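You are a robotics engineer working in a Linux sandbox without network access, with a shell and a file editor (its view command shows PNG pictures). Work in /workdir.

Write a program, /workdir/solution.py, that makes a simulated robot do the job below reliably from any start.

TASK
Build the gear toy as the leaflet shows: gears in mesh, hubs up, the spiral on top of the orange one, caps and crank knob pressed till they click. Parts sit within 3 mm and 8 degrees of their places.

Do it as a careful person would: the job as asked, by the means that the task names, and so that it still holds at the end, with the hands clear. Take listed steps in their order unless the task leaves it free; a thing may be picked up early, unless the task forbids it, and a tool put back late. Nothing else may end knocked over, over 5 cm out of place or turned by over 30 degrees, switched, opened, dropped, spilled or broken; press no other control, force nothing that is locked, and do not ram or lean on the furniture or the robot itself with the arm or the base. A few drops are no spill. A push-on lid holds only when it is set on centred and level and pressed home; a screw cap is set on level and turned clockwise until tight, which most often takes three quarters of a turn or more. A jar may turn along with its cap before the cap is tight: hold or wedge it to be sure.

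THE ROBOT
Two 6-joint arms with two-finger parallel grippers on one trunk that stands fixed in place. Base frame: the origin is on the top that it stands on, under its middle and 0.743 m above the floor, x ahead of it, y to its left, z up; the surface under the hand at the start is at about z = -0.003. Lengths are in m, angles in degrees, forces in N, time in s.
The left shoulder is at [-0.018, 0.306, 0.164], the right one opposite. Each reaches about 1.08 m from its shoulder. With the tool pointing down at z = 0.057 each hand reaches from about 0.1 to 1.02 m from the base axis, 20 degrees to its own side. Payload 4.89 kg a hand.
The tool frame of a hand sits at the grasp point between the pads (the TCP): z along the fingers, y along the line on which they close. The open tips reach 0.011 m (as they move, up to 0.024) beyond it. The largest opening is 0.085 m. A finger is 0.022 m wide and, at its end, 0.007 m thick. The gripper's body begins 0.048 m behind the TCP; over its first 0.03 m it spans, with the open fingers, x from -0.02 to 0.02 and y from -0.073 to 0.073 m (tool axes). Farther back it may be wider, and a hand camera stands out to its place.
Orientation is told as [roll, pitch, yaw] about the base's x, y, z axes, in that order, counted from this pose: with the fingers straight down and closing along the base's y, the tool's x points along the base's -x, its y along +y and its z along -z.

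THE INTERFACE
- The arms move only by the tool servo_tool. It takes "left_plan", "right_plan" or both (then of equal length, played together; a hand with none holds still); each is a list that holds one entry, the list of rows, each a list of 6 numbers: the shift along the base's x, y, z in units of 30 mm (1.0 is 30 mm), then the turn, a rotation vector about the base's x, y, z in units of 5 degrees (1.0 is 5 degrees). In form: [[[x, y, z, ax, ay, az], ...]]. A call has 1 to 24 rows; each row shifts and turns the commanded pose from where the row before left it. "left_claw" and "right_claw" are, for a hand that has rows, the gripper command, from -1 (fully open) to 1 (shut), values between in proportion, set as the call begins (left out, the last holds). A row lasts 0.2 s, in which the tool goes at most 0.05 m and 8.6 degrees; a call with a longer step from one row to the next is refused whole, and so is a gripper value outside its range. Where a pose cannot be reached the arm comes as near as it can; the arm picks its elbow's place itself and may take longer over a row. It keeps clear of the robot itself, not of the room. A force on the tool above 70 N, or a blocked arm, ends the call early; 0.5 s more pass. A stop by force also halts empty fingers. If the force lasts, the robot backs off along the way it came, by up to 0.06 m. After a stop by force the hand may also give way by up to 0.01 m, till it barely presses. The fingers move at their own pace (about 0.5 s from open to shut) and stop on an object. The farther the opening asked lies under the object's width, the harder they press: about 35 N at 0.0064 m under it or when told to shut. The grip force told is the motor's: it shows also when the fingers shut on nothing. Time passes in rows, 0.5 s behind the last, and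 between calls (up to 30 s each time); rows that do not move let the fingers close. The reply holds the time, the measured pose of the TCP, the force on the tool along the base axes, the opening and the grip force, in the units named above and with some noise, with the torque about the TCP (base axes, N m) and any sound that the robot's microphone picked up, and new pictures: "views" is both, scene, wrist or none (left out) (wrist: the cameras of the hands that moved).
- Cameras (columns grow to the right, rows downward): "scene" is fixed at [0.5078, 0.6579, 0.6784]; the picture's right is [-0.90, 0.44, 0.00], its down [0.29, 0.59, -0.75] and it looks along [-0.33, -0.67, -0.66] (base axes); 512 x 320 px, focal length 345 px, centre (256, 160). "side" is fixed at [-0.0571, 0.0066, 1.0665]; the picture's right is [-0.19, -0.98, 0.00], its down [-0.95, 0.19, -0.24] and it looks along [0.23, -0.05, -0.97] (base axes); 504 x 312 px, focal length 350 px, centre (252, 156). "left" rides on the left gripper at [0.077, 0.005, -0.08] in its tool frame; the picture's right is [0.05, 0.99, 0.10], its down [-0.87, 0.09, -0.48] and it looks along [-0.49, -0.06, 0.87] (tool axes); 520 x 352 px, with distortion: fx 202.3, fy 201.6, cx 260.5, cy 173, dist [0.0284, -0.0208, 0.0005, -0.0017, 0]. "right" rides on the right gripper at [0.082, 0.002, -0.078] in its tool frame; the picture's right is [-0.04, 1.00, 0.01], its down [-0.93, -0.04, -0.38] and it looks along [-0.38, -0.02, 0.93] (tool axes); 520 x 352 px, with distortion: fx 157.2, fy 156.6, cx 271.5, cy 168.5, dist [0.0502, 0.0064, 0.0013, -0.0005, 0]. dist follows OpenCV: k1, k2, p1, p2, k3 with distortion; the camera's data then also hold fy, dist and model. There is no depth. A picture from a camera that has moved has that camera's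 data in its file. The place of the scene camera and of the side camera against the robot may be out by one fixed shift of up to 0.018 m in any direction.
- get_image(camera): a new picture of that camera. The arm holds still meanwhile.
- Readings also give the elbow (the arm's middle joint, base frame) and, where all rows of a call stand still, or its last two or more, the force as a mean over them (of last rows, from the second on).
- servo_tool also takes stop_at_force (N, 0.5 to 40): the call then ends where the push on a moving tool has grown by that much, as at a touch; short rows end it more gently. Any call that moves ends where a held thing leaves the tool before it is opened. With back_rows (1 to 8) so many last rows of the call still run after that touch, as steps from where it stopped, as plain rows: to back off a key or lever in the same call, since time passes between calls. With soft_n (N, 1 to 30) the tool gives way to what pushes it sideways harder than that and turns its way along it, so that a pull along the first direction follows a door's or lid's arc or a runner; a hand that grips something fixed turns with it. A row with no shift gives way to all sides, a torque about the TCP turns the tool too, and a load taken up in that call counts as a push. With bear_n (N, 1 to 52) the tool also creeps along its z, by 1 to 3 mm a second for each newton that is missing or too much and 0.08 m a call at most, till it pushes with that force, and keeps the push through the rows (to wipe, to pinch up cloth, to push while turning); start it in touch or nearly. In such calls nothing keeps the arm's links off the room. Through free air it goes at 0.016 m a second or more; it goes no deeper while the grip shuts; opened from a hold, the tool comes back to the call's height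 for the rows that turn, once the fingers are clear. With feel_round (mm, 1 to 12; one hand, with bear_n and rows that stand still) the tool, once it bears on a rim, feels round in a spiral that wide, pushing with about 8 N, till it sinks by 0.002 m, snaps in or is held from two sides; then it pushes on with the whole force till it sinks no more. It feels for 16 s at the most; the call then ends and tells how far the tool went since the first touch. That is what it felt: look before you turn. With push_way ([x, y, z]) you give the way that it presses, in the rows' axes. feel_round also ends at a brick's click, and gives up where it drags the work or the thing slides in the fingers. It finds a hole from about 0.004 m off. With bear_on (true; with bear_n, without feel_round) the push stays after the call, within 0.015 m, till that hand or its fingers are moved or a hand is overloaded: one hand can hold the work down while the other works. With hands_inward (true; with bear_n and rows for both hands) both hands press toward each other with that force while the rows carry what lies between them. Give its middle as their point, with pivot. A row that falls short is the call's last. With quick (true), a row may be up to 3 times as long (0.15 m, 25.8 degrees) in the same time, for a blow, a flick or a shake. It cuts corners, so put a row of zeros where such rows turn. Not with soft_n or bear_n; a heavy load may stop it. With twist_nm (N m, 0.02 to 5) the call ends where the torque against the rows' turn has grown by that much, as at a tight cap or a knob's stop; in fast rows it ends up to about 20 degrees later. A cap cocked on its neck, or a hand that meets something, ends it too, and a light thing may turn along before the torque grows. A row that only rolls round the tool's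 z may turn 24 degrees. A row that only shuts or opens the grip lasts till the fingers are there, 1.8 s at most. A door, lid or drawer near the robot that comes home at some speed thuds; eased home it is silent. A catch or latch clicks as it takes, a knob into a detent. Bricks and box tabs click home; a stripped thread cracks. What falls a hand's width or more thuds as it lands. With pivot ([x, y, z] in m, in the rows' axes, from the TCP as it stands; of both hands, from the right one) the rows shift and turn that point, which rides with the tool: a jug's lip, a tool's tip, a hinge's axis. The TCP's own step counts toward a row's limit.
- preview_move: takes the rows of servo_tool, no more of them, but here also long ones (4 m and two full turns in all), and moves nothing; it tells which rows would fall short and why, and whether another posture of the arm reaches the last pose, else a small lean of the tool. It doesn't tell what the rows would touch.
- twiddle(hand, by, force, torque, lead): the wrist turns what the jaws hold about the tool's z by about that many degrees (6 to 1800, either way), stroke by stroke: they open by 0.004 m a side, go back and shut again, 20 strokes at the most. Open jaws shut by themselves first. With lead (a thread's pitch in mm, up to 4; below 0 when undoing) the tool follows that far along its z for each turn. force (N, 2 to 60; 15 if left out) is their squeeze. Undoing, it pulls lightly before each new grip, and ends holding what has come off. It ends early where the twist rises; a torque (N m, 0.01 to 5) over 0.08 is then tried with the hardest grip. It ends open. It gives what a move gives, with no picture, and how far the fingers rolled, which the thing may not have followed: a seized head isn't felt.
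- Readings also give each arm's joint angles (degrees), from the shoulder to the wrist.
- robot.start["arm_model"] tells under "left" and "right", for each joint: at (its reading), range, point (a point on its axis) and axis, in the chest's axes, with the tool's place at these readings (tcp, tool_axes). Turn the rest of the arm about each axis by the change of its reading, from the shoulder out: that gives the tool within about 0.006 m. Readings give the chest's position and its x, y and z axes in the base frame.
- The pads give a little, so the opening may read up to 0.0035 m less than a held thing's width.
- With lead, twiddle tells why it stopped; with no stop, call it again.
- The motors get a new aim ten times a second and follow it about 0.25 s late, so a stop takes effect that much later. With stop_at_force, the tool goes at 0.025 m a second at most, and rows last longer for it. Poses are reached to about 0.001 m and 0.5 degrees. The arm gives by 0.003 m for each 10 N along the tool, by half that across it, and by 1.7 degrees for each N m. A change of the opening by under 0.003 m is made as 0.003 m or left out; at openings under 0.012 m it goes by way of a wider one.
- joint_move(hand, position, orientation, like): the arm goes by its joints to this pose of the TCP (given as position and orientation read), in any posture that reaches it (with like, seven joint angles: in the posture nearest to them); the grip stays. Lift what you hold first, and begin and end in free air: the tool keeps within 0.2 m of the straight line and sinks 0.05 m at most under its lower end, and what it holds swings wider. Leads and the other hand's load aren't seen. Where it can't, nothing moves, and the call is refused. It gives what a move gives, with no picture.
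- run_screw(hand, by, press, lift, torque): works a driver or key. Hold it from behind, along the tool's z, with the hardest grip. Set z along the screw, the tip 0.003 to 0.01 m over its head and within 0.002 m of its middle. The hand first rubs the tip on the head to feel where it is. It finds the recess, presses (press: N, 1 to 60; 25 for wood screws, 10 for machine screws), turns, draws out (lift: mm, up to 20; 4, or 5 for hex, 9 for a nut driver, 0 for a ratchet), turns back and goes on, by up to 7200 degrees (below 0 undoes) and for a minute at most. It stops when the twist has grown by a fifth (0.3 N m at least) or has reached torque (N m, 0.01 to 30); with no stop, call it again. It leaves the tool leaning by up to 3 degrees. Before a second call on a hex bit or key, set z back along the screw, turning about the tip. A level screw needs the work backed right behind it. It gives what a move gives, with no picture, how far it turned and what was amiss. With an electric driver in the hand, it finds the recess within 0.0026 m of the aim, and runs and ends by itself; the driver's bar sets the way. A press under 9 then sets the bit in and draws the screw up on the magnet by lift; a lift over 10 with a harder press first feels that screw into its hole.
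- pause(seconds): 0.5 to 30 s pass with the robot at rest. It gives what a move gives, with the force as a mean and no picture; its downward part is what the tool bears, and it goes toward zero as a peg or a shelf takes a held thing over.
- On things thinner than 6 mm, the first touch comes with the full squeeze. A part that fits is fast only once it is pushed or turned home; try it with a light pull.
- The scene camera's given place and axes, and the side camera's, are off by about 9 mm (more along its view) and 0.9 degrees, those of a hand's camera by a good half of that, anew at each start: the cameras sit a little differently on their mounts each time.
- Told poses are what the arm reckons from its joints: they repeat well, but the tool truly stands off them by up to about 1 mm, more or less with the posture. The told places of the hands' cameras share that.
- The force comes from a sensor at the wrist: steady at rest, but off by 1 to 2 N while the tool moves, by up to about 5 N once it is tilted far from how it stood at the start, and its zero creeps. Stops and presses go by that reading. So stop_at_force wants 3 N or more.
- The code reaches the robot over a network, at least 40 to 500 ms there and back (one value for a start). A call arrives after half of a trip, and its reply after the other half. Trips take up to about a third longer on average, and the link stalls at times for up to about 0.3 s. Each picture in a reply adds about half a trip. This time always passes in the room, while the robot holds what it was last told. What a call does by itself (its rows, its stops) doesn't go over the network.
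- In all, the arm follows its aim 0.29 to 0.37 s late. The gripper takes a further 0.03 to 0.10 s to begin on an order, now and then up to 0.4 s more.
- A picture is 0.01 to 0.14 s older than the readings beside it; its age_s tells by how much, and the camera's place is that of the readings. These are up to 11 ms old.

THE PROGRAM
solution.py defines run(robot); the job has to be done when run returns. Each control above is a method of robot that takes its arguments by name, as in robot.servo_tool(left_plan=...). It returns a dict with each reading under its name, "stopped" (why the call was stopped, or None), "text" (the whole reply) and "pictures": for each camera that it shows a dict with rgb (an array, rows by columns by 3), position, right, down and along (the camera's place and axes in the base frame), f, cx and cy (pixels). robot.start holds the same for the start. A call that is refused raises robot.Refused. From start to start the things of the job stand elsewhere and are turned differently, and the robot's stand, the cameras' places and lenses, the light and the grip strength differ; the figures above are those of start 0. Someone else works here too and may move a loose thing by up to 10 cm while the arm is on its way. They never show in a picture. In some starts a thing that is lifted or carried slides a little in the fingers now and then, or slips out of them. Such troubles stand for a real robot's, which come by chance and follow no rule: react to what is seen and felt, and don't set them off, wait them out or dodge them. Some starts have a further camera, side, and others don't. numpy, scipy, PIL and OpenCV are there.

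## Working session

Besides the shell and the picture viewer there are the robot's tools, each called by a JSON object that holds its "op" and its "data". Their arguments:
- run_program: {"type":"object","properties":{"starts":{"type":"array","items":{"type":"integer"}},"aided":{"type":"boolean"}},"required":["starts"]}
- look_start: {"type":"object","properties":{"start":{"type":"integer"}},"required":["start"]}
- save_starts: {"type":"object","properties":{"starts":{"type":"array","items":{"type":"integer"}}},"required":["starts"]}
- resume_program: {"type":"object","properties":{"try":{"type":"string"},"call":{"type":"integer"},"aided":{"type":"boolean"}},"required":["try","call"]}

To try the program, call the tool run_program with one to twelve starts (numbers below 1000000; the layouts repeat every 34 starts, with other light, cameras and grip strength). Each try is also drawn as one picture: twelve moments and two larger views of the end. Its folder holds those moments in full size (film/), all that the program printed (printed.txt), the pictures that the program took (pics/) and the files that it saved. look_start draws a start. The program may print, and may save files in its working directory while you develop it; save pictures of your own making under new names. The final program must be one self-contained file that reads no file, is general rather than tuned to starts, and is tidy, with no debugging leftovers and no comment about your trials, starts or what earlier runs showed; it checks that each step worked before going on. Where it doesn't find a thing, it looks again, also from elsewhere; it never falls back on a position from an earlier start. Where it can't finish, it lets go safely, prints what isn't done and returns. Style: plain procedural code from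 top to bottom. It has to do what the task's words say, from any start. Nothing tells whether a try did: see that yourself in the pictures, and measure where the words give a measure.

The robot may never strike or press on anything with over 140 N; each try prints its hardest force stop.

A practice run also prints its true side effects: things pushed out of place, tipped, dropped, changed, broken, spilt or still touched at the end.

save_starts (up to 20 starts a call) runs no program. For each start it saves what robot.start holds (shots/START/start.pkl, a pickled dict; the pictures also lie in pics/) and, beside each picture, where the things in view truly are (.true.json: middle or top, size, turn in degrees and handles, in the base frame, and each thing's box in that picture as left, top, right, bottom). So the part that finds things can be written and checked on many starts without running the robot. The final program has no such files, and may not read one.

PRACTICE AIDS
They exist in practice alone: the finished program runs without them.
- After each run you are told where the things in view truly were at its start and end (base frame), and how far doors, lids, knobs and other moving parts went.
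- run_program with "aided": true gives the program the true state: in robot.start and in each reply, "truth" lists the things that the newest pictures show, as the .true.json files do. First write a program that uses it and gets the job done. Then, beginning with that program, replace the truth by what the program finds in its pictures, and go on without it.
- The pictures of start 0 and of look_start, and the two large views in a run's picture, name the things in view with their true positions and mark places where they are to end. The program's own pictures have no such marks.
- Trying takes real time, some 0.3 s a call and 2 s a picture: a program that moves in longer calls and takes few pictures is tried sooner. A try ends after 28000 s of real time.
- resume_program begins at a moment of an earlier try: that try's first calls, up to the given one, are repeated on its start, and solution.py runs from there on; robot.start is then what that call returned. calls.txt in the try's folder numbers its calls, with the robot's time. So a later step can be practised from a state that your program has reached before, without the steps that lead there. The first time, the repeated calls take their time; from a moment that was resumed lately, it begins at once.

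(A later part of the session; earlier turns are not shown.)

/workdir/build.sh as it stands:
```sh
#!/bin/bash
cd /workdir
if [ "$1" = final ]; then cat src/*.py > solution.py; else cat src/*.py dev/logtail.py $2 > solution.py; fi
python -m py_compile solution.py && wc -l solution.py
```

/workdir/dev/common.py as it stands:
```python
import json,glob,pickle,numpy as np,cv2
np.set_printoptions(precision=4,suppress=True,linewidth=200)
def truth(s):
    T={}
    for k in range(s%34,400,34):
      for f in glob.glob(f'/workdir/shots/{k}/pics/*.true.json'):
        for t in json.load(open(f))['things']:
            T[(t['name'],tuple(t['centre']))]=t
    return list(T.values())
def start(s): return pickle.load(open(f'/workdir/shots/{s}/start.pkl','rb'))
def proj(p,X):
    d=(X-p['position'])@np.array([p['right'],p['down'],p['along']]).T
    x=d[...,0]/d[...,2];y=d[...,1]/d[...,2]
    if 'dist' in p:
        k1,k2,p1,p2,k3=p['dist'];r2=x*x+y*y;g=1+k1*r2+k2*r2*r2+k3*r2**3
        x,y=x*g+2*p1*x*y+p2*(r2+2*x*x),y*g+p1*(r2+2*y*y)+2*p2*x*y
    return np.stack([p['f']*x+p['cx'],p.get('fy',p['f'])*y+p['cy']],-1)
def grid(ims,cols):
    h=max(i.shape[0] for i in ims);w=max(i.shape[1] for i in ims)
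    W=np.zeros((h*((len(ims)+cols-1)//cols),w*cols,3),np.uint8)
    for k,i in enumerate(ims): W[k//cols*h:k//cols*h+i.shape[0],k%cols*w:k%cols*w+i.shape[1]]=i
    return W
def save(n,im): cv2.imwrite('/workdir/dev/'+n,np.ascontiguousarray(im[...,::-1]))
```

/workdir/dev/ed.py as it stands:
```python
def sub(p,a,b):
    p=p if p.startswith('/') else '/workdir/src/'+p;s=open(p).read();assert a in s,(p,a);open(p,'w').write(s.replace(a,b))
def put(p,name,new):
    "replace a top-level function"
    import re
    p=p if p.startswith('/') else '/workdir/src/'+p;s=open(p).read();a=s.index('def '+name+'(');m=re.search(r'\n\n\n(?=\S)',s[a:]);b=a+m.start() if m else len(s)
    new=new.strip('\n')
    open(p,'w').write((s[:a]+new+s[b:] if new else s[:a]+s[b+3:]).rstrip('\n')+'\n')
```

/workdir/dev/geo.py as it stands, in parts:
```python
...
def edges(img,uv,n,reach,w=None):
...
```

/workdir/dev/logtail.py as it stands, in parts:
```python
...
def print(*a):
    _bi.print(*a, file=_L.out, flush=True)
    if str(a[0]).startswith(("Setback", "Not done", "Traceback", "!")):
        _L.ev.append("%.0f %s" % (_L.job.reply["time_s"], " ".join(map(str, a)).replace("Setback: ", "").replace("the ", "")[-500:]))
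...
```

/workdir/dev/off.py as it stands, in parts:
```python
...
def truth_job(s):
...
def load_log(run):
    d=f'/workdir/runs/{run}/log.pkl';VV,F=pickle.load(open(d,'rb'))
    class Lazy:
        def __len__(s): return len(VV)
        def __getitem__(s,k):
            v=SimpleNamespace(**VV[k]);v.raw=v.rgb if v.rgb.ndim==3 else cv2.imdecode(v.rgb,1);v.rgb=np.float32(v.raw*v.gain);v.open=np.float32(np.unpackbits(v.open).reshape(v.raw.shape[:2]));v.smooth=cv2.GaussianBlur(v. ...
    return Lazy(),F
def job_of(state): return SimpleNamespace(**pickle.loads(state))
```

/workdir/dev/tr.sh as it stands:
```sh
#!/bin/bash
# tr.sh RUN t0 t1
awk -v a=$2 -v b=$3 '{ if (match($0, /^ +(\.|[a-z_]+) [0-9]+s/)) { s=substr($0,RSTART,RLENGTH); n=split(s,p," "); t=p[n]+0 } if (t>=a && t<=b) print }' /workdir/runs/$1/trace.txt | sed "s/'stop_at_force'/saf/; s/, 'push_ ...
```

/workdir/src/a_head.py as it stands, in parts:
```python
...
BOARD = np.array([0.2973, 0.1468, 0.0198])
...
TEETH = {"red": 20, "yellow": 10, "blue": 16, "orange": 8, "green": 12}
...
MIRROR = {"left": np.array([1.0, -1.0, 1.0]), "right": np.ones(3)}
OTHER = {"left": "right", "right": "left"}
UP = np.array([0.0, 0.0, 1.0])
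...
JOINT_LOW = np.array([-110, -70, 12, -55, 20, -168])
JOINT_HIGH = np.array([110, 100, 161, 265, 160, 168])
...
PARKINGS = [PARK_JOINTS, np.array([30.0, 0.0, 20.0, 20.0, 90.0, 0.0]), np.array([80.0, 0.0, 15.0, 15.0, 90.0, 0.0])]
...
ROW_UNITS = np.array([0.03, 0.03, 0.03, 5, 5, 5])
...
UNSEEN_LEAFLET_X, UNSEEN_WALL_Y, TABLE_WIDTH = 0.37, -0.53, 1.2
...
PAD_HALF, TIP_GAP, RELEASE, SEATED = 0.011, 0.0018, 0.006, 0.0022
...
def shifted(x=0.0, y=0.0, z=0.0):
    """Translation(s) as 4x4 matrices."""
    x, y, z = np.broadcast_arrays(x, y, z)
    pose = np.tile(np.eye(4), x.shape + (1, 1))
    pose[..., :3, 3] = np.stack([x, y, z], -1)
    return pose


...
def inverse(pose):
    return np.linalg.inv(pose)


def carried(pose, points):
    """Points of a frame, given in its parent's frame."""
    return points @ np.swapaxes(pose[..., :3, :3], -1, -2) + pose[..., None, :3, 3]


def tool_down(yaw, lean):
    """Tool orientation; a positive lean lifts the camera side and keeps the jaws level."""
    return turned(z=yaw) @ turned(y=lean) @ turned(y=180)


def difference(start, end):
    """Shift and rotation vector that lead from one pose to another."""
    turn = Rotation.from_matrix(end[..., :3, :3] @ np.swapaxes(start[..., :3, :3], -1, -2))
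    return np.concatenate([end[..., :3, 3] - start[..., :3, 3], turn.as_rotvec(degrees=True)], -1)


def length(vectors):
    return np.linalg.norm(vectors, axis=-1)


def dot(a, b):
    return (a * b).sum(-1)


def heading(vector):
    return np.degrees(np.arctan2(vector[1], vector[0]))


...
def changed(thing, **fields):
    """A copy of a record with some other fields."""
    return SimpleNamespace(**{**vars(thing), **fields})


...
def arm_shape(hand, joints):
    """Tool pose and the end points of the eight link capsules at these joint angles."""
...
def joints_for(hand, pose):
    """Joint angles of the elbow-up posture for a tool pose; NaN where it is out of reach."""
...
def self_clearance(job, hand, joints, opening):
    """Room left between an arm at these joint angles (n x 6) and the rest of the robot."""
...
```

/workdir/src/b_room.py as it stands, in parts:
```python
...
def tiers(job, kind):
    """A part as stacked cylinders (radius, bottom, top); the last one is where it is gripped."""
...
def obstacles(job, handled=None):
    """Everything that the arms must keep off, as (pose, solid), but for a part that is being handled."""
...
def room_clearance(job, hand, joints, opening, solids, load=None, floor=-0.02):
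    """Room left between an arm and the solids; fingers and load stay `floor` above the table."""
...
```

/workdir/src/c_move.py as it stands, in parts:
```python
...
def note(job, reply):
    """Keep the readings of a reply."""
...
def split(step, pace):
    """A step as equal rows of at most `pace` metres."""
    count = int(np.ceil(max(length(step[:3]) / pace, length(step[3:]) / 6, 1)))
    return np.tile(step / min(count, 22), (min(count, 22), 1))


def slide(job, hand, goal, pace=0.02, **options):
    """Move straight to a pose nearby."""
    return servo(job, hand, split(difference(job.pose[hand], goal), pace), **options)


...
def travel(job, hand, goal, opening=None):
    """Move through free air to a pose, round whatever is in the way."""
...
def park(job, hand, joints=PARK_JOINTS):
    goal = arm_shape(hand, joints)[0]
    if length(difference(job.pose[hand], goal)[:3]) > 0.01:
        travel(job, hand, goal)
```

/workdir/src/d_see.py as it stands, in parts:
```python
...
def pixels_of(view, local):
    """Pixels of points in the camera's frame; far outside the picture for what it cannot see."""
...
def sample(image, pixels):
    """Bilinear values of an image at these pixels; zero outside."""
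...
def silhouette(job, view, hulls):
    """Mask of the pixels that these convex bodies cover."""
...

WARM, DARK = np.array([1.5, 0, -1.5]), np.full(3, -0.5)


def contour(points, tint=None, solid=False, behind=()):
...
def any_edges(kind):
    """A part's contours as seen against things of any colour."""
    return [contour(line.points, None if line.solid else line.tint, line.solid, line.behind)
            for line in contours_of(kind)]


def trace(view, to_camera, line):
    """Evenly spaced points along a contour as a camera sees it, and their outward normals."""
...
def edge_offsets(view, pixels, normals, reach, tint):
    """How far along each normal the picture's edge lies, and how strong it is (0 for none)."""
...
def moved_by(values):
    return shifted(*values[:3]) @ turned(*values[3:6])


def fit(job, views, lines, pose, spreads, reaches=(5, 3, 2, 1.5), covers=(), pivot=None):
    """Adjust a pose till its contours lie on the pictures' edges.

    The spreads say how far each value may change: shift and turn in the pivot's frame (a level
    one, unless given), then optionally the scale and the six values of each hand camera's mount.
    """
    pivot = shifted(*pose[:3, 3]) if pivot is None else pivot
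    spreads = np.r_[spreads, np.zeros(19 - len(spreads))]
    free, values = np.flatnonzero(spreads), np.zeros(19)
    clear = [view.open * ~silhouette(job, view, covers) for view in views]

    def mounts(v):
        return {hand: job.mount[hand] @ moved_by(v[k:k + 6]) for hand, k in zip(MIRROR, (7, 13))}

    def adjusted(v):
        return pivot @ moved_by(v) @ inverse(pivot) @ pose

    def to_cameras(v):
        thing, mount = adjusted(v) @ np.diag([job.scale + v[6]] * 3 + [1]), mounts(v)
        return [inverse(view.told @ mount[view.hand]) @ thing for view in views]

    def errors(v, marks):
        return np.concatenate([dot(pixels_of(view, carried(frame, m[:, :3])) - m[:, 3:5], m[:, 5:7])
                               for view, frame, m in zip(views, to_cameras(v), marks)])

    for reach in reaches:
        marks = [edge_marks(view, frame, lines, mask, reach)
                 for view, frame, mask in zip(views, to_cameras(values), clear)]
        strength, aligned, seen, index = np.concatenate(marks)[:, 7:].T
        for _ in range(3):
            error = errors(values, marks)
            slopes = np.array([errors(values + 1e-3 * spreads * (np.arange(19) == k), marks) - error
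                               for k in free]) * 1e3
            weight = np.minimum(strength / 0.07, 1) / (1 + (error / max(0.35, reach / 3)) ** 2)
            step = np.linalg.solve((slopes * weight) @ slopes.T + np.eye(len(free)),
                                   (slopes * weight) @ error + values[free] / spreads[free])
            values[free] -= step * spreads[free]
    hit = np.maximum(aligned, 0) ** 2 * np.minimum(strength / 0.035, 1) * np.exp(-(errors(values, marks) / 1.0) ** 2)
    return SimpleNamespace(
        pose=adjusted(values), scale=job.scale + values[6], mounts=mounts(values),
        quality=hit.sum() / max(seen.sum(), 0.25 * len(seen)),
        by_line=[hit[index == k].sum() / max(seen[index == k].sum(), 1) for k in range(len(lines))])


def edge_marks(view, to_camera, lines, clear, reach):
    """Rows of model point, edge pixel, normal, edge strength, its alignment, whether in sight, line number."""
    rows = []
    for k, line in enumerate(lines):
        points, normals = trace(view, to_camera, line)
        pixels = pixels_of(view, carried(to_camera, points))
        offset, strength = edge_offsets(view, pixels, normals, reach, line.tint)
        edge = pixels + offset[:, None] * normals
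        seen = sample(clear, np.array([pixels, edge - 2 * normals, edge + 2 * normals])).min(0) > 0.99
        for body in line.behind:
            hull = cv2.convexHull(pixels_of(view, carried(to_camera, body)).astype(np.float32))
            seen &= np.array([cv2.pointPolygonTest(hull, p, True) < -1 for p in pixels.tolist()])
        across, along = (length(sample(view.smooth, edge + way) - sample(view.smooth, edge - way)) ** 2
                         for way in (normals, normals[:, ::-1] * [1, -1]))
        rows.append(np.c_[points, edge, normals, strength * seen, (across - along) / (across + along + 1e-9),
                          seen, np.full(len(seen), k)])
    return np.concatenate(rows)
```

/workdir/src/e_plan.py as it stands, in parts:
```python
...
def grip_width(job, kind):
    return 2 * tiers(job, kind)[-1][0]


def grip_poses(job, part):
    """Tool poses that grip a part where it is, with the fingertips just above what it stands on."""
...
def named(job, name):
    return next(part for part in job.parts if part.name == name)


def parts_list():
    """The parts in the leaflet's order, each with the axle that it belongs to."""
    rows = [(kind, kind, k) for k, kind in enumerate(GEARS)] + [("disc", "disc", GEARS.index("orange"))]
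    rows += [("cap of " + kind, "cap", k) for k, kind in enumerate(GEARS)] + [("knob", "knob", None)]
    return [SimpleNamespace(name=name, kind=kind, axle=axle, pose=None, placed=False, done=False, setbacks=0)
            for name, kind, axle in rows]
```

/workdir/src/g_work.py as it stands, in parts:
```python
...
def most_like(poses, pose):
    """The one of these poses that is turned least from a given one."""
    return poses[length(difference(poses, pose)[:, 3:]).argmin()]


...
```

View /workdir/dev/a.png

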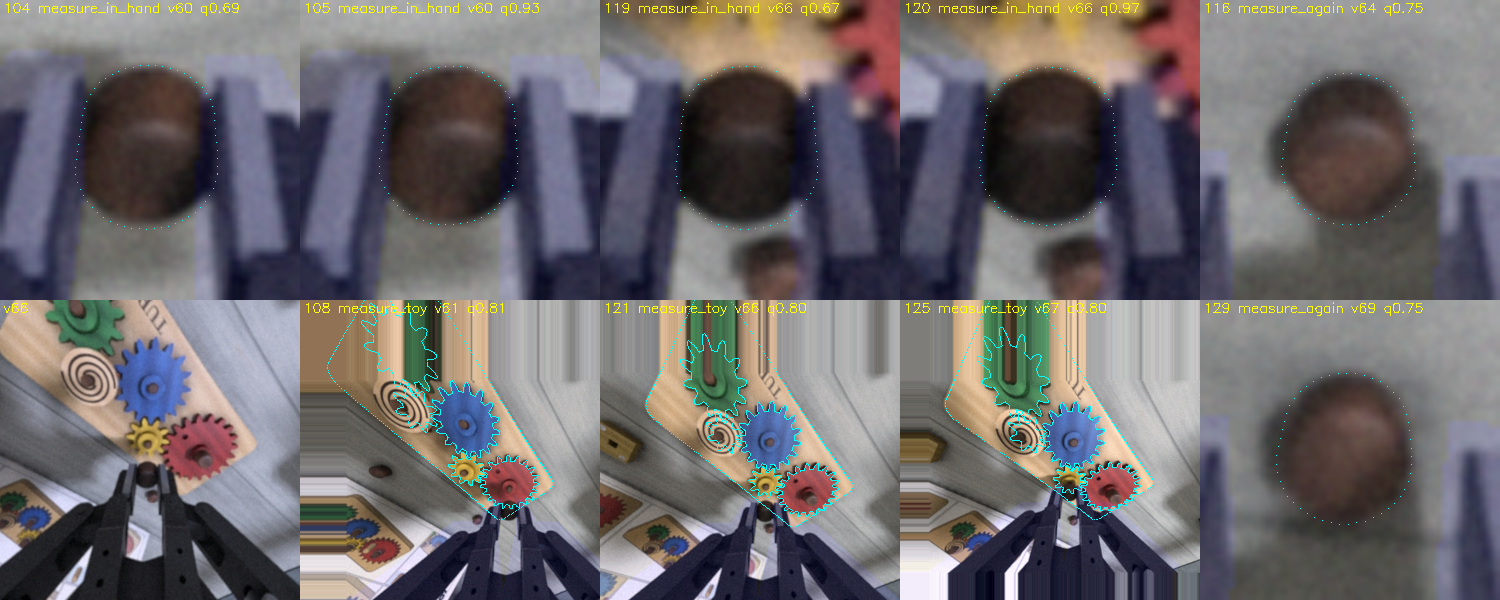

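```bash
cd /workdir/dev; cat > p1.py <<'E'
from ed import *
put('d_see.py','fit','''
def fit(job, views, lines, pose, spreads, reaches=(5, 3, 2, 1.5), covers=(), pivot=None):
    """Adjust a pose till its contours lie on the pictures' edges.

    The spreads say how far each value may change: shift and turn in the pivot's frame (a level
    one, unless given), then optionally the scale and the six values of each hand camera's mount.
    A last value takes up the blur, by which dark things look smaller than they are.
    """
    pivot = shifted(*pose[:3, 3]) if pivot is None else pivot
    spreads = np.r_[spreads, np.zeros(19 - len(spreads)), BLUR_SPREAD]
    free, values = np.flatnonzero(spreads), np.zeros(20)
    clear = [view.open * ~silhouette(job, view, covers) for view in views]

    def mounts(v):
        return {hand: job.mount[hand] @ moved_by(v[k:k + 6]) for hand, k in zip(MIRROR, (7, 13))}

    def adjusted(v):
        return pivot @ moved_by(v) @ inverse(pivot) @ pose

    def to_cameras(v):
        thing, mount = adjusted(v) @ np.diag([job.scale + v[6]] * 3 + [1]), mounts(v)
        return [inverse(view.told @ mount[view.hand]) @ thing for view in views]

    def errors(v, marks):
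        return np.concatenate([dot(pixels_of(view, carried(frame, m[:, :3])) - m[:, 3:5], m[:, 5:7]) - v[19] * m[:, 7]
                               for view, frame, m in zip(views, to_cameras(v), marks)])

    for reach in reaches:
        marks = [edge_marks(view, frame, lines, mask, reach)
                 for view, frame, mask in zip(views, to_cameras(values), clear)]
        strength, aligned, seen, index = np.concatenate(marks)[:, 8:].T
        for _ in range(3):
            error = errors(values, marks)
            slopes = np.array([errors(values + 1e-3 * spreads * (np.arange(20) == k), marks) - error
                               for k in free]) * 1e3
            weight = np.minimum(strength / 0.07, 1) / (1 + (error / max(0.35, reach / 3)) ** 2)
            step = np.linalg.solve((slopes * weight) @ slopes.T + np.eye(len(free)),
                                   (slopes * weight) @ error + values[free] / spreads[free])
            values[free] -= step * spreads[free]
    hits = aligned * np.minimum(strength / 0.035, 1) * np.exp(-errors(values, marks) ** 2)
    return SimpleNamespace(
        pose=adjusted(values), scale=job.scale + values[6], mounts=mounts(values), in_sight=seen.mean(), blur=values[19],
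        quality=hits.sum() / max(seen.sum(), 0.15 * len(seen)),
        by_line=[hits[index == k].sum() / max(seen[index == k].sum(), 1) for k in range(len(lines))])
''')
put('d_see.py','edge_marks','''
def edge_marks(view, to_camera, lines, clear, reach):
    """Rows of model point, edge pixel, normal, contrast, strength, alignment, whether in sight, line."""
    rows = []
    for k, line in enumerate(lines):
        points, normals = trace(view, to_camera, line)
        pixels = pixels_of(view, carried(to_camera, points))
        offset, strength = edge_offsets(view, pixels, normals, reach, line.tint)
        edge = pixels + offset[:, None] * normals
        seen = sample(clear, np.array([pixels, edge - 2 * normals, edge + 2 * normals])).min(0) > 0.99
        for body in line.behind:
            hull = cv2.convexHull(pixels_of(view, carried(to_camera, body)).astype(np.float32))
            seen &= np.array([cv2.pointPolygonTest(hull, p, True) < -1 for p in pixels.tolist()])
        tangents = normals[:, ::-1] * [1, -1]
        outside, inside, ahead, behind = sample(view.smooth, edge + [normals, -normals, tangents, -tangents])
        contrast = np.clip(np.log((outside.sum(1) + 0.1) / (inside.sum(1) + 0.1)), -1, 1)
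        aligned = np.cos(2 * np.arctan2(length(ahead - behind), length(outside - inside))).clip(0) ** 2
        rows.append(np.c_[points, edge, normals, contrast, strength * seen, aligned, seen, np.full(len(seen), k)])
    return np.concatenate(rows)
''')
sub('d_see.py','WARM, DARK = np.array([1.5, 0, -1.5]), np.full(3, -0.5)\n','WARM, DARK = np.array([1.5, 0, -1.5]), np.full(3, -0.5)\nBLUR_SPREAD = 1.0\n')
E
python p1.py; cat > t14.py <<'E'
from off import *
import off
np.set_printoptions(precision=2,suppress=True,linewidth=200)
MM=np.array([1e3]*3+[1]*3)
for run in sys.argv[1:]:
  V,F=load_log(run)
  for bs in (1e-6,1.0):
    off.BLUR_SPREAD=bs
    f=[f for f in F if f['who']=='calibrate'][0];job=job_of(f['state']);vs=[V[i] for i in f['views']]
    r=fit(job,vs,f['lines'],f['pose'],f['spreads'],*f['a'],**f['k'])
    B=[t for t in vs[0].truth if 'board' in t['name']][0]
    print(run,'blur %.2f q%.2f'%(r.blur,r.quality),'scale',round(r.scale,4),round(B['size'][0]/BOARD[0],4),(r.pose[:2,3]-B['centre'][:2])*1e3,round((r.pose[2,3]-BOARD[2]*r.scale-B['foot_top_z'][0])*1e3,1),[difference(np.eye(4),m)*MM for m in r.mounts.values()])
    E={'left':[],'right':[]}
    for f in F:
        if f['who']=='measure_toy' and len(f['a'][0])==2 and len(f['views'])==1 and f['result'].quality>.6:
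            job=job_of(f['state']);v=V[f['views'][0]];job.mount=r.mounts;job.scale=r.scale;P=f['pose'].copy();P[2,3]=r.pose[2,3]
            q=fit(job,[v],f['lines'],P,f['spreads'],(3,2,1.5),f['a'][1]);B=[t for t in v.truth if 'board' in t['name']]
            if B:E[v.hand].append(v.tool[:2,:2].T@(q.pose[:2,3]-B[0]['centre'][:2])*1e3)
    print('     toy err in tool',[(h,np.mean(e,0),np.std(e,0)) for h,e in E.items() if e])
E
python t14.py 014_start{0,2,16,21,25,33} | sed 's/array//g'
```

```text
014_start0 blur 0.00 q0.80 scale 0.9964 0.9923 [-0.23 -0.28] 1.0 [([ 1.35,  2.83,  6.2 , -0.1 , -0.22, -0.17]), ([-2.85, -1.58,  2.15, -0.25,  0.29,  0.64])]
     toy err in tool [('left', ([-0.27, -0.4 ]), ([0.37, 0.71])), ('right', ([-0.33, -0.68]), ([0.39, 0.31]))]
014_start0 blur 0.18 q0.80 scale 0.9959 0.9923 [-0.27 -0.3 ] 1.0 [([ 1.35,  2.77,  6.23, -0.11, -0.21, -0.18]), ([-2.87, -1.61,  2.11, -0.26,  0.3 ,  0.63])]
     toy err in tool [('left', ([-0.27, -0.41]), ([0.35, 0.67])), ('right', ([-0.31, -0.64]), ([0.4 , 0.28]))]
014_start2 blur 0.00 q0.84 scale 0.9908 0.9923 [ 0.42 -0.17] 1.0 [([ 2.25,  4.76, -4.71,  0.3 , -0.35,  0.05]), ([ 6.01,  0.87, -6.68, -0.21, -0.58,  0.07])]
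     toy err in tool [('left', ([-0.14,  0.14]), ([0.47, 0.38])), ('right', ([-0.67, -0.13]), ([0.14, 0.28]))]
014_start2 blur 0.05 q0.84 scale 0.9907 0.9923 [ 0.41 -0.17] 1.0 [([ 2.26,  4.75, -4.71,  0.3 , -0.35,  0.05]), ([ 6.02,  0.88, -6.68, -0.21, -0.58,  0.07])]
     toy err in tool [('left', ([-0.15,  0.14]), ([0.47, 0.37])), ('right', ([-0.68, -0.11]), ([0.15, 0.27]))]
014_start16 blur 0.00 q0.79 scale 0.9455 0.9452 [0.19 0.94] 0.3 [([ 2.92, -0.26, -4.29,  0.04,  0.31,  0.33]), ([ -1.78,   1.21, -10.55,  -0.07,   0.29,  -0.29])]
     toy err in tool [('left', ([0.14, 0.48]), ([0.49, 0.23])), ('right', ([-0.42, -0.15]), ([0.56, 0.84]))]
014_start16 blur 0.01 q0.79 scale 0.9455 0.9452 [0.19 0.94] 0.3 [([ 2.92, -0.26, -4.3 ,  0.04,  0.31,  0.33]), ([ -1.77,   1.22, -10.57,  -0.07,   0.29,  -0.29])]
     toy err in tool [('left', ([0.13, 0.44]), ([0.47, 0.22])), ('right', ([-0.45, -0.11]), ([0.54, 0.84]))]
014_start21 blur 0.00 q0.78 scale 0.9545 0.9553 [ 0.36 -0.18] 0.9 [([-0.47,  1.5 , -3.53, -0.19, -0.31,  0.12]), ([ 4.3 , -5.06, -2.46,  0.29, -0.29,  0.45])]
     toy err in tool [('left', ([-0.37,  0.37]), ([0.37, 0.1 ])), ('right', ([ 0.19, -0.17]), ([0.51, 0.06]))]
014_start21 blur 0.04 q0.78 scale 0.9543 0.9553 [ 0.36 -0.18] 0.9 [([-0.47,  1.49, -3.52, -0.19, -0.31,  0.13]), ([ 4.3 , -5.05, -2.45,  0.29, -0.3 ,  0.45])]
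     toy err in tool [('left', ([-0.38,  0.36]), ([0.36, 0.09])), ('right', ([ 0.22, -0.19]), ([0.54, 0.08]))]
014_start25 blur 0.00 q0.73 scale 0.997 1.0024 [-0.53  0.34] -0.1 [([ 3.47, -1.33, -6.6 , -0.29,  0.17, -0.22]), ([ 1.36, -0.14, -7.7 , -0.05, -0.19, -0.56])]
     toy err in tool [('left', ([0.6, 0.3]), ([0.53, 0.65])), ('right', ([0.43, 0.2 ]), ([0.84, 0.35]))]
014_start25 blur 0.17 q0.73 scale 0.997 1.0024 [-0.53  0.34] -0.1 [([ 3.48, -1.33, -6.7 , -0.31,  0.18, -0.25]), ([ 1.34, -0.14, -7.78, -0.05, -0.18, -0.58])]
     toy err in tool [('left', ([0.58, 0.31]), ([0.52, 0.65])), ('right', ([0.39, 0.24]), ([0.81, 0.32]))]
014_start33 blur 0.00 q0.82 scale 0.9402 0.9418 [-0.  -0.3] 0.4 [([-0.79, -3.9 , -2.19,  0.34,  0.34,  0.06]), ([-0.88,  5.81, -4.02, -0.08, -0.16, -0.06])]
     toy err in tool [('left', ([-0.08,  0.13]), ([0.37, 0.24])), ('right', ([ 0.69, -0.21]), ([0.23, 0.41]))]
014_start33 blur 0.04 q0.82 scale 0.9401 0.9418 [-0.01 -0.3 ] 0.4 [([-0.78, -3.9 , -2.2 ,  0.34,  0.34,  0.06]), ([-0.88,  5.83, -4.03, -0.08, -0.16, -0.06])]
     toy err in tool [('left', ([-0.09,  0.09]), ([0.36, 0.21])), ('right', ([ 0.69, -0.2 ]), ([0.22, 0.4 ]))]
```

```bash
cd /workdir/dev; cat > t15.py <<'E'
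from off import *
import off,collections
np.set_printoptions(precision=1,suppress=True,linewidth=200)
MM=np.array([1e3]*3+[1]*3)
for run in sys.argv[1:]:
    V,F=load_log(run);out=collections.defaultdict(list);P=None
    for k in range(len(V)):
        v=V[k];job=job_of(v.state)
        if job.held is None or job.held.hand!=v.hand: P=None;continue
        if 'pick' in v.who: P=job.held.pose
        kind=job.held.part.kind;lines,pose=any_edges(kind),v.tool@P
        a=fit(job,[v],lines,pose,[0.001, 0.001, 0, 0, 0, 2], (3, 2, 1.5))
        b=fit(job,[v],lines,pose,[0.004, 0.001, 0.004, 0, 8, 4], (12, 8, 5, 3, 2, 1.5),pivot=v.tool @ shifted(z=0.015))
        T=[t for t in v.truth if kind in t['name']]
        if not T: continue
        t_=tiers(job,kind);e=[]
        for Q in (pose,a.pose,b.pose):
            c=carried(Q,UP[None]*(t_[0][1]+t_[-1][2])/2)[0];t=min(T,key=lambda t:length(t['centre']-c));e.append(length((c-t['centre'])[:2])*1e3)
        out['gear' if kind in TEETH else kind].append(e+[a.quality*10,(b.quality-a.quality)*10,a.blur,a.in_sight*10])
    for kind,o in out.items(): print(run[4:],kind,len(o),'med',np.median(o,0),'max',np.max(o,0),'minq',np.min(o,0)[[3,6]])
E
python t15.py 014_start{0,2,16,21,25,33}
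```

```text
start0 gear 15 med [0.7 0.7 0.9 5.3 0.  0.2 6. ] max [1.2 1.5 3.1 6.6 0.9 0.5 7. ] minq [4.1 4. ]
start0 disc 3 med [0.7 0.7 0.5 8.5 0.2 0.1 9. ] max [1.5 1.2 1.2 8.7 0.3 0.1 9. ] minq [8. 9.]
start0 cap 16 med [0.9 1.  1.6 7.7 0.  0.3 4.4] max [1.4 1.7 4.  9.8 0.4 0.6 4.6] minq [0. 0.]
start0 knob 4 med [ 1.   0.5  0.5  5.9  0.8 -0.1  3. ] max [5.6 6.3 4.2 6.  1.5 0.3 3.6] minq [5.6 3. ]
start2 gear 15 med [0.4 0.5 0.9 6.  0.2 0.2 5.8] max [1.1 1.6 2.9 6.8 0.8 0.4 7. ] minq [4.9 3.9]
start2 disc 3 med [0.8 0.5 0.7 8.6 0.1 0.1 9.3] max [0.8 0.8 1.  8.6 0.2 0.1 9.3] minq [8.  9.2]
start2 cap 15 med [0.6 0.4 1.  7.8 0.  0.4 4.3] max [1.2 1.9 4.9 9.7 1.5 0.6 4.5] minq [4.9 4.2]
start2 knob 4 med [ 0.5  0.5  0.5  8.7 -0.2  0.4  2.6] max [0.6 0.7 0.7 9.6 1.1 0.4 3.3] minq [5.3 2.5]
start16 gear 15 med [ 0.6  0.9  0.9  5.5 -0.   0.2  5.9] max [2.1 1.8 5.4 6.4 0.9 0.4 7.1] minq [4.4 3.9]
start16 disc 3 med [0.8 0.3 0.3 7.9 0.3 0.1 9.1] max [1.  0.8 0.5 8.  0.4 0.1 9.1] minq [7.6 9.1]
start16 cap 15 med [0.8 1.  0.8 8.2 0.1 0.4 4.2] max [1.2 1.5 5.3 9.5 0.5 0.8 4.5] minq [5.4 3.9]
start16 knob 5 med [1.1 1.  1.  6.9 0.4 0.1 2.7] max [1.4 1.3 1.3 8.7 0.7 0.6 2.9] minq [6.  1.4]
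start21 gear 15 med [0.5 0.3 0.5 5.1 0.1 0.2 5.7] max [0.9 1.2 1.6 6.2 0.4 0.9 7.2] minq [4.2 3.8]
start21 disc 3 med [ 2.7  2.7  9.1  4.3  0.3 -0.9  8.6] max [ 3.4  2.9  9.8  4.3  0.4 -0.7  8.6] minq [4.2 8.1]
start25 gear 15 med [1.2 1.6 1.1 5.5 0.  0.3 5.8] max [1.7 2.1 8.9 6.7 0.4 0.6 7.1] minq [3.7 4.1]
start25 disc 3 med [ 1.1  0.4  0.8  8.   0.4 -0.   8.5] max [ 1.1  0.7  0.9  8.2  0.4 -0.   8.6] minq [8.  8.5]
start25 cap 15 med [0.5 1.1 1.  7.4 0.1 0.8 4.6] max [1.5 1.4 4.9 9.1 1.4 1.1 4.7] minq [4.4 4.1]
start33 gear 15 med [ 0.7  1.   1.   5.9 -0.   0.1  5.7] max [1.3 1.5 7.2 6.1 0.2 0.2 7.3] minq [4.4 3.8]
start33 disc 3 med [0.6 0.7 0.8 8.2 0.1 0.1 8.2] max [0.8 0.7 0.9 8.7 0.2 0.1 8.3] minq [8.  8.2]
start33 cap 15 med [0.4 0.5 0.6 7.4 0.  0.3 4.2] max [0.9 1.1 4.3 9.7 0.4 0.4 4.4] minq [3.  3.9]
start33 knob 20 med [0.5 0.6 1.8 5.2 0.2 0.2 2.9] max [1.  1.3 7.8 7.9 1.5 0.8 3.2] minq [4.  2.5]
```

```bash
cd /workdir/dev; W=220 ./tr.sh 014_start0 625 830 | grep -v "measure_again"
```

```text
 plan_transfer 626s (cpu 0.8) ('knob', ('left', (76, -40), 6.3, -5.0, [212.5, 103.0, 27.6, -96.6, 0.0]))
 . 639s l {saf: 5.0} [ 259. -228.5 25.7] F [0.2, -1.1, -0.4] w 0.0259 
 . 641s l [ 258.9 -228.6 26.1] F [-0.1, -1.2, 1.3] w 0.0168 
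 fit#177 measure_in_hand v98 [-0.42 -0.67 0. -0. 0. 0.21] q0.79 [0.79 0. ]
 fit#178 measure_in_hand v98 [ 0.15 1.37 -0.81 -3.88 0.82 0.07] q0.69 [0.69 0. ]
! off knob [-2. -6. 1.] 90 90
 measure_in_hand 644s (cpu 0.1) err [-2.1 -6. 0.8] tilt 90 true 90
Setback: there is no room to set the knob down
 carry_over 651s (cpu 0.3) (-50, -41)
 . 656s l {saf: 4} [ 326.1 -250.4 26.4] F [-1.2, -0.3, 2.0] w 0.0168 
 fit#179 measure_toy v108 [-0.29 0.86 0.55 0. 0. 0.3 ] q0.68 [0.73 0.67 0.7 0.65 0.29 0.64]
 fit#180 measure_toy v108 [0.04 0.01 0.28 0. 0. 0.09] q0.71 [0.73 0.71 0.73 0.68 0.54 0.66]
 find_parts 704s (cpu 2.6) [('knob', (0.54, [337.5, -261.1])), [318.7, -128.6, -2.1, 83.9, 0.0]]
 plan_transfer 704s (cpu 0.8) ('knob', ('right', (-228, 65), 5.5, -5.0, [211.6, 103.9, 28.4, -96.8, 0.0]))
Setback: no free path
 fit#181 measure_toy v118 [ 0.26 -0.21 -0.43 0. 0. 0.07] q0.64 [0.67 0.62 0.63 0.58 0.03 0.73]
 fit#182 measure_toy v118 [-0.09 0.05 -0.14 0. 0. 0.09] q0.66 [0.67 0.64 0.68 0.59 0.09 0.75]
 find_parts 761s (cpu 2.9) [('knob', (0.53, [337.9, -261.4])), [318.2, -128.7, -2.0, 84.1, 0.0]]
 plan_transfer 761s (cpu 0.9) ('knob', ('right', (-229, 50), 5.6, -5.0, [211.5, 103.8, 27.8, -96.8, 0.0]))
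 . 778s r {saf: 5.0} [ 316. -233.6 24.1] F [1.8, -0.3, 0.5] w 0.028 
 . 780s r [ 316. -233.6 24.1] F [2.0, -0.5, 0.5] w 0.0164 
 fit#187 measure_in_hand v121 [ 1.22 -0.41 0. 0. -0. -0.2 ] q0.72 [0.81 0.56]
 fit#188 measure_in_hand v121 [ 1.59 -0.99 -3.29 0.73 2.43 1.18] q0.90 [0.91 0.87]
 measure_in_hand 783s (cpu 0.0) err [ 0.3 -0.1 -1.9] tilt 88 true 89
 carry_over 787s (cpu 0.1) (62, -38)
 fit#189 measure_in_hand v122 [ 0.27 0.58 0. 0. -0. -0.01] q0.67 [0.57 0.87]
 fit#190 measure_in_hand v122 [-0.75 -1.42 1.24 1.08 -0.23 -0.43] q0.92 [0.96 0.86]
 measure_in_hand 789s (cpu 0.1) err [0.5 0.8 1.1] tilt 1 true 2
 fit#191 measure_toy v122 [-0.08 -0.41 -0.11 0. 0. 0.18] q0.72 [0.74 0.74 0.57 0.78 0.37 0. ]
 fit#192 measure_toy v122 [-0.03 -0. -0.04 0. 0. -0.15] q0.83 [0.82 0.79 0.86 0.88 0.37 0. ]
 . 792s r {saf: 6} [203.4 88.3 75.3] F [-1.6, 0.0, -2.5] w 0.0164 
 fit#193 measure_in_hand v123 [-0.19 0.16 0. 0. 0. -0.01] q0.74 [0.67 0.88]
 fit#194 measure_in_hand v123 [-1.91 -3.76 0.73 -1.97 0.78 0.31] q0.64 [0.81 0.33]
 measure_in_hand 793s (cpu 0.0) err [0.4 1.2 0.6] tilt 1 true 2
 fit#195 measure_toy v123 [ 0.24 -0.16 -0.27 0. 0. -0.06] q0.81 [0.7 0.77 0.78 0.89 0.23 0. ]
 fit#196 measure_toy v123 [ 0.01 -0.01 0.01 0. 0. -0.02] q0.82 [0.71 0.79 0.83 0.9 0.23 0. ]
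 . 797s r {saf: 5} [203.7 87.8 70.7] F [-1.3, -0.2, -1.5] w 0.0164 row 6: touch
 . 799s r {saf: 8} [203.6 87.7 70.5] F [-1.4, -0.5, -2.1] w 0.0164 row 4: touch
 . 816s r {'bear_n': 10, 'feel_round': 4} [207.1 89.1 65.2] F [-2.8, 3.1, 5.4] w 0.0164 went: [0.0035, 0.0012, -0.0054]
 feel_home 816s (cpu 0.0) [ 3.01 1.56 1.78 0.34 -0.22 -1.3 ]
 . 818s r {'bear_n': 15} [207.7 90. 63.6] F [-2.5, 6.7, 14.4] w 0.0164 
 . 820s r {'bear_n': 25} [208. 89.3 59.7] F [-0.8, 2.4, 24.5] w 0.0164 
 . 828s r [212. 103.2 114.5] F [0.1, 0.5, -0.3] w 0.0 
 fit#197 measure_toy v124 [ 1.24 -0. 0.11 0. 0. -0.43] q0.43 [0.88 0.36 0.29 0.26 0. 0.24]
 fit#198 measure_toy v124 [ 0.01 0.16 0.09 0. 0. -0.04] q0.43 [0.88 0.35 0.29 0.27 0. 0.25]
```

```bash
cd /workdir/dev; cat t10.py; cat > t16.py <<'E'
from off import *
np.set_printoptions(precision=1,suppress=True,linewidth=200)
V,F=load_log('014_start25');job=job_of(V[len(V)-1].state);part=named(job,'knob');print(part.pose[:3,3]*1e3,heading(part.pose[:,2]),job.leaflet.pose[:3,3]*1e3,heading(job.leaflet.pose[:,0]),job.leaflet.width)
tj=truth_job(25);print(tj.leaflet.pose[:3,3]*1e3,heading(tj.leaflet.pose[:,0]),tj.leaflet.width,named(tj,'knob').pose[:3,3]*1e3,heading(named(tj,'knob').pose[:,2]))
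yl = lambda T: (int(round(heading(T[:, 1]) - 90)), int(round(np.degrees(np.arcsin(T[2, 0])))))
def rep(job,part):
  for hand in MIRROR:
    sc=changed(job,pose={OTHER[hand]:arm_shape(OTHER[hand],PARKINGS[1])[0]})
    P=grip_poses(job,part);op=grip_width(job,part.kind)+RELEASE;J=joints_for(hand,P)
    ok=((J>JOINT_LOW)&(J<JOINT_HIGH)).all(1);P,J=P[ok],J[ok]
    if not len(P): continue
    s=self_clearance(sc,hand,J,op);r=room_clearance(sc,hand,J,op,obstacles(job,part))
    for k in np.argsort(-np.minimum(s,r))[:5]: print(hand,yl(P[k]),round(s[k]*1e3,1),round(r[k]*1e3,1),J[k])
rep(job,part)
job=truth_job(10)
part=min([p for p in job.parts if p.kind=='cap'],key=lambda p:length(p.pose[:2,3]-[.16,.393]))
for p in job.parts:
    if p.kind not in('cap','knob'): p.pose=None
rep(job,part)
E
python t16.py; ls ../shots/25/pics ../shots/10/pics; python - <<'E'
import cv2,glob,numpy as np
ims=[cv2.resize(cv2.imread(f),(768,480)) for f in ['/workdir/runs/014_start25/film/'+sorted(__import__('os').listdir('/workdir/runs/014_start25/film'))[-1],glob.glob('/workdir/shots/10/pics/*scene.png')[0]]]
cv2.imwrite('/workdir/dev/a.png',np.hstack(ims))
E
```

```text
from off import *
L=lambda T:int(round(np.degrees(np.arcsin(T[2,0]))))
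for s in range(int(sys.argv[1]),int(sys.argv[2])):
    job=truth_job(s);t=time.time();o=[]
    for p in job.parts:
        G=seats(job,p)
        if p.pose is None: p.pose=G[0];continue
        pl=plan_transfer(job,p,G)
        if pl is None:
            try:
                d=plan_detour(job,p);o.append(f"DETOUR {d.hand[0]}{L(d.pick)} c{d.cost:.1f}");p.pose=d.goals[0];pl=plan_transfer(job,p,G)
            except Setback: o.append(f"{p.kind}{p.pose[:2,3].round(2)}:NONE");p.pose=G[0];continue
        r=[i for i,q in enumerate(PARKINGS) if q is pl.parking][0]
        if r or pl.cost>4.5 or p.kind=='knob': o.append(f"{p.kind}{p.pose[:2,3].round(2)}:{pl.hand[0]}{L(pl.pick)} p{r} c{pl.cost:.1f}")
        p.pose=G[0]
    print(s,round(time.time()-t),' | '.join(o),flush=True)
[ 460.1 -285.4    0.1] 55.87848658534973 [473.5 -48.3  -3. ] -86.76012007825855 0.44331701458832967
[482.1 -48.4  -8. ] -87.0 0.45 [ 459.5 -285.7    0.3] 55.0
left (-124, 50) 13.4 -7.0 [ 61.8  76.9  18.7  66.6 132.7 -50.7]
left (56, -45) 31.2 -8.2 [ 60.9  71.9  27.6  75.3 129.1 125.5]
left (-124, 45) 26.3 -8.2 [ 60.9  71.9  27.6  75.3 129.1 -54.5]
left (56, -40) 42.3 -9.4 [ 59.9  68.2  34.1  82.2 125.4 122.2]
left (-124, 40) 34.5 -9.4 [ 59.9  68.2  34.1  82.2 125.4 -57.8]
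right (-124, 70) 1.1 -6.5 [-39.   40.1 158.6 185.5  20.6  75.9]
right (-124, 65) 3.4 -6.6 [-36.8  37.  158.6 189.9  25.1  83.7]
right (-124, 60) 5.7 -6.7 [-34.1  32.8 158.2 190.9  30.   90. ]
right (-124, 55) 7.4 -6.9 [-31.2  28.3 157.3 189.7  35.1  95.1]
right (-124, 50) 9.8 -7.0 [-28.   23.9 156.1 187.2  40.4  99.4]
left (-20, 50) -11.3 21.3 [ -8.1   0.5 149.4 103.5 111.2 -19. ]
left (-10, 50) -11.4 21.3 [-14.7   0.4 149.2 102.3 108.7 -16.5]
left (-20, 40) -12.5 21.4 [-11.8 -11.4 154.5 107.7 109.8 -25.4]
left (-200, -40) -12.5 10.5 [-11.8 -11.4 154.5 107.7 109.8 154.6]
left (-190, -40) -12.6 10.5 [-18.  -11.6 154.3 106.2 107.6 157.9]
right (-20, 50) -11.3 21.3 [ 59.4  56.2  64.8 108.6  41.2  73.7]
right (-10, 50) -11.4 21.3 [60.  60.6 53.1 91.6 44.  60.5]
right (-20, 40) -12.5 21.4 [ 61.7  54.4  64.8 112.2  50.5  79.2]
right (-200, -40) -12.5 10.5 [  61.7   54.4   64.8  112.2   50.5 -100.8]
right (-10, 40) -12.6 21.4 [62.2 57.9 55.6 99.1 52.3 67.2]
../shots/10/pics:
000_left.json
000_left.png
000_left.true.json
000_right.json
000_right.png
000_right.true.json
000_scene.json
000_scene.png
000_scene.true.json
000_side.json
000_side.png
000_side.true.json

../shots/25/pics:
000_left.json
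000_left.png
000_left.true.json
000_right.json
000_right.png
000_right.true.json
000_scene.json
000_scene.png
000_scene.true.json
000_side.json
000_side.png
000_side.true.json
```

View /workdir/dev/a.png

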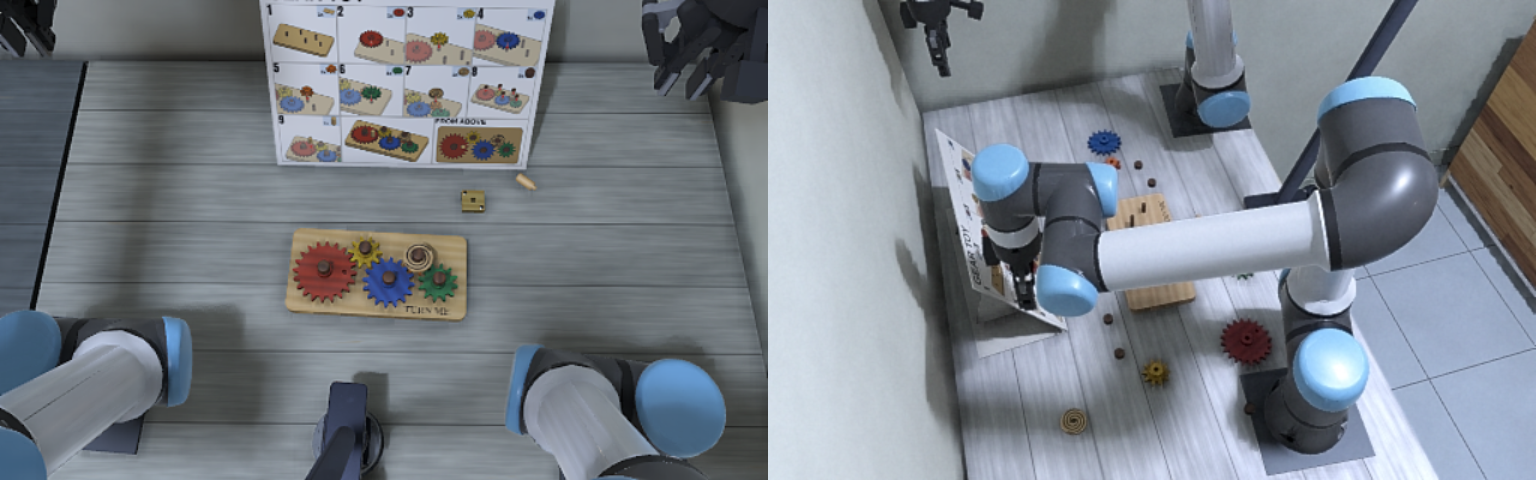

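```bash
cd /workdir; cat > dev/x_probe.py <<'E'

def run(robot):
    job = SimpleNamespace(
        robot=robot, random=np.random.default_rng(0), reply=None, pose={}, width={}, clicked=False, held=None,
        mount={hand: np.eye(4) for hand in MIRROR}, greys={hand: [] for hand in MIRROR}, surveys=0,
        calibrated=False, table=-0.003, scale=0.97, wall=shifted(y=UNSEEN_WALL_Y), leaflet=None, board=None,
        block=None, parts=parts_list())
    note(job, robot.start)
    t = min([t for t in robot.start["truth"] if "cap" in t["name"]], key=lambda t: length(np.array(t["centre"][:2]) - [.16, .393]))
    _bi.print(t["centre"], t["foot_top_z"]); job.table = t["foot_top_z"][0]
    for hand in MIRROR:
        slide(job, hand, shifted(-0.03, 0, max(0.03, 0.37 - job.pose[hand][2, 3])) @ job.pose[hand], 0.04)
    part = named(job, "cap of red"); part.pose = shifted(*t["centre"][:2], job.table)
    G = grip_poses(job, part); out = np.r_[np.array(t["centre"][:2]) - [.06, .42], 0]; _bi.print(length(out)); out /= length(out)
    for hand, y, l in (("left", -15, 50), ("right", -15, 50), ("right", -15, 20)):
        park(job, OTHER[hand], PARKINGS[2] if hand == "right" else PARKINGS[0])
        g = most_like(G, tool_down(y, l))
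        try: travel(job, hand, shifted(*(out * 0.04 + 0.04 * UP)) @ g, 0.026)
        except Setback as e: _bi.print(hand, e); continue
        for d in (0, 2, 4, 6, 8, 10, 12, 16):
            r = robot.preview_move(**{hand + "_plan": [(split(difference(job.pose[hand], shifted(*out * d / 1000) @ g), .01) / ROW_UNITS).tolist()]})
            if d == 0 or "fall short" not in r["text"]: _bi.print(hand, l, d, r["text"][:330])
            if "fall short" not in r["text"]: break
        st = slide(job, hand, g, 0.005, stop_at_force=5, views="both"); _bi.print(st, difference(g, job.pose[hand]) * _MM)
        slide(job, hand, shifted(*(out * 0.05 + 0.08 * UP)) @ g)
E
./build.sh dev dev/x_probe.py
```

```text
1655 solution.py
```

{"op": "run_program", "data": {"starts": [10], "aided": true}}

```text
start 10: the program ran to its end; ended at 39 s after 28 calls; force stops 0; side effects: none; picture: runs/021_start10/film.png
truly, at the start (base frame, m): gear board middle [0.285, 0.008, 0.024], turned -87.0 degrees; red gear middle [0.129, 0.256, 0.006], turned -147.0 degrees; yellow gear middle [0.318, 0.291, 0.006], turned -79.0 degrees; blue gear middle [0.333, -0.331, 0.006], turned -11.0 degrees; orange gear middle [0.326, -0.251, 0.006], turned -66.0 degrees; green gear middle [0.092, 0.081, 0.006], turned 5.0 degrees; spiral disc middle [0.485, 0.36, 0.0], turned 27.0 degrees; axle cap middle [0.393, 0.161, 0.003], turned 136.0 degrees; axle cap middle [0.382, 0.24, 0.003], turned -103.0 degrees; axle cap middle [0.241, -0.182, 0.003], turned -43.0 degrees; axle cap middle [0.263, -0.242, 0.003], turned 37.0 degrees; axle cap middle [0.16, 0.393, 0.003], turned 57.0 degrees; crank knob middle [0.163, -0.048, 0.004], turned -124.0 degrees; gear toy leaflet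 middle [0.597, -0.006, 0.12], turned -80.0 degrees
truly, at the end (base frame, m): gear board middle [0.285, 0.008, 0.024], turned -87.0 degrees; red gear middle [0.129, 0.256, 0.006], turned -147.0 degrees; yellow gear middle [0.318, 0.291, 0.006], turned -79.0 degrees; blue gear middle [0.333, -0.331, 0.006], turned -11.0 degrees; orange gear middle [0.326, -0.251, 0.006], turned -66.0 degrees; green gear middle [0.092, 0.081, 0.006], turned 5.0 degrees; spiral disc middle [0.485, 0.36, 0.0], turned 27.0 degrees; axle cap middle [0.393, 0.161, 0.003], turned 136.0 degrees; axle cap middle [0.382, 0.24, 0.003], turned -103.0 degrees; axle cap middle [0.241, -0.182, 0.003], turned -43.0 degrees; axle cap middle [0.263, -0.242, 0.003], turned 37.0 degrees; axle cap middle [0.16, 0.393, 0.003], turned 57.0 degrees; crank knob middle [0.163, -0.048, 0.004], turned -124.0 degrees; green key fob middle [0.056, 0.751, 0.036], turned -84.0 degrees; green key fob middle [0.015, 0.747, 0.036], turned -84.0 degrees
[0.16, 0.393, 0.003] [-0.004, 0.01]
0.10358088626768937
left 50 0 every row is in reach
None [ 0.82  0.98  0.53 -0.37 -0.08 -0.02]
right 50 0 every row is in reach
None [ 0.02  0.08  0.03 -0.17  0.28  0.01]
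right 20 0 right hand would fall short: row 3, 4, 5, 6 (row 3: the arm would meet the other arm; short by 0.006 m and 0.0 degrees; no clear posture reaches the last pose from here; it does with the tool turned by [5.0, 14.0, 0.0] degrees about the base axes)
None [23.11 -6.84 24.37 -0.02 -0.31 -0.33]
```

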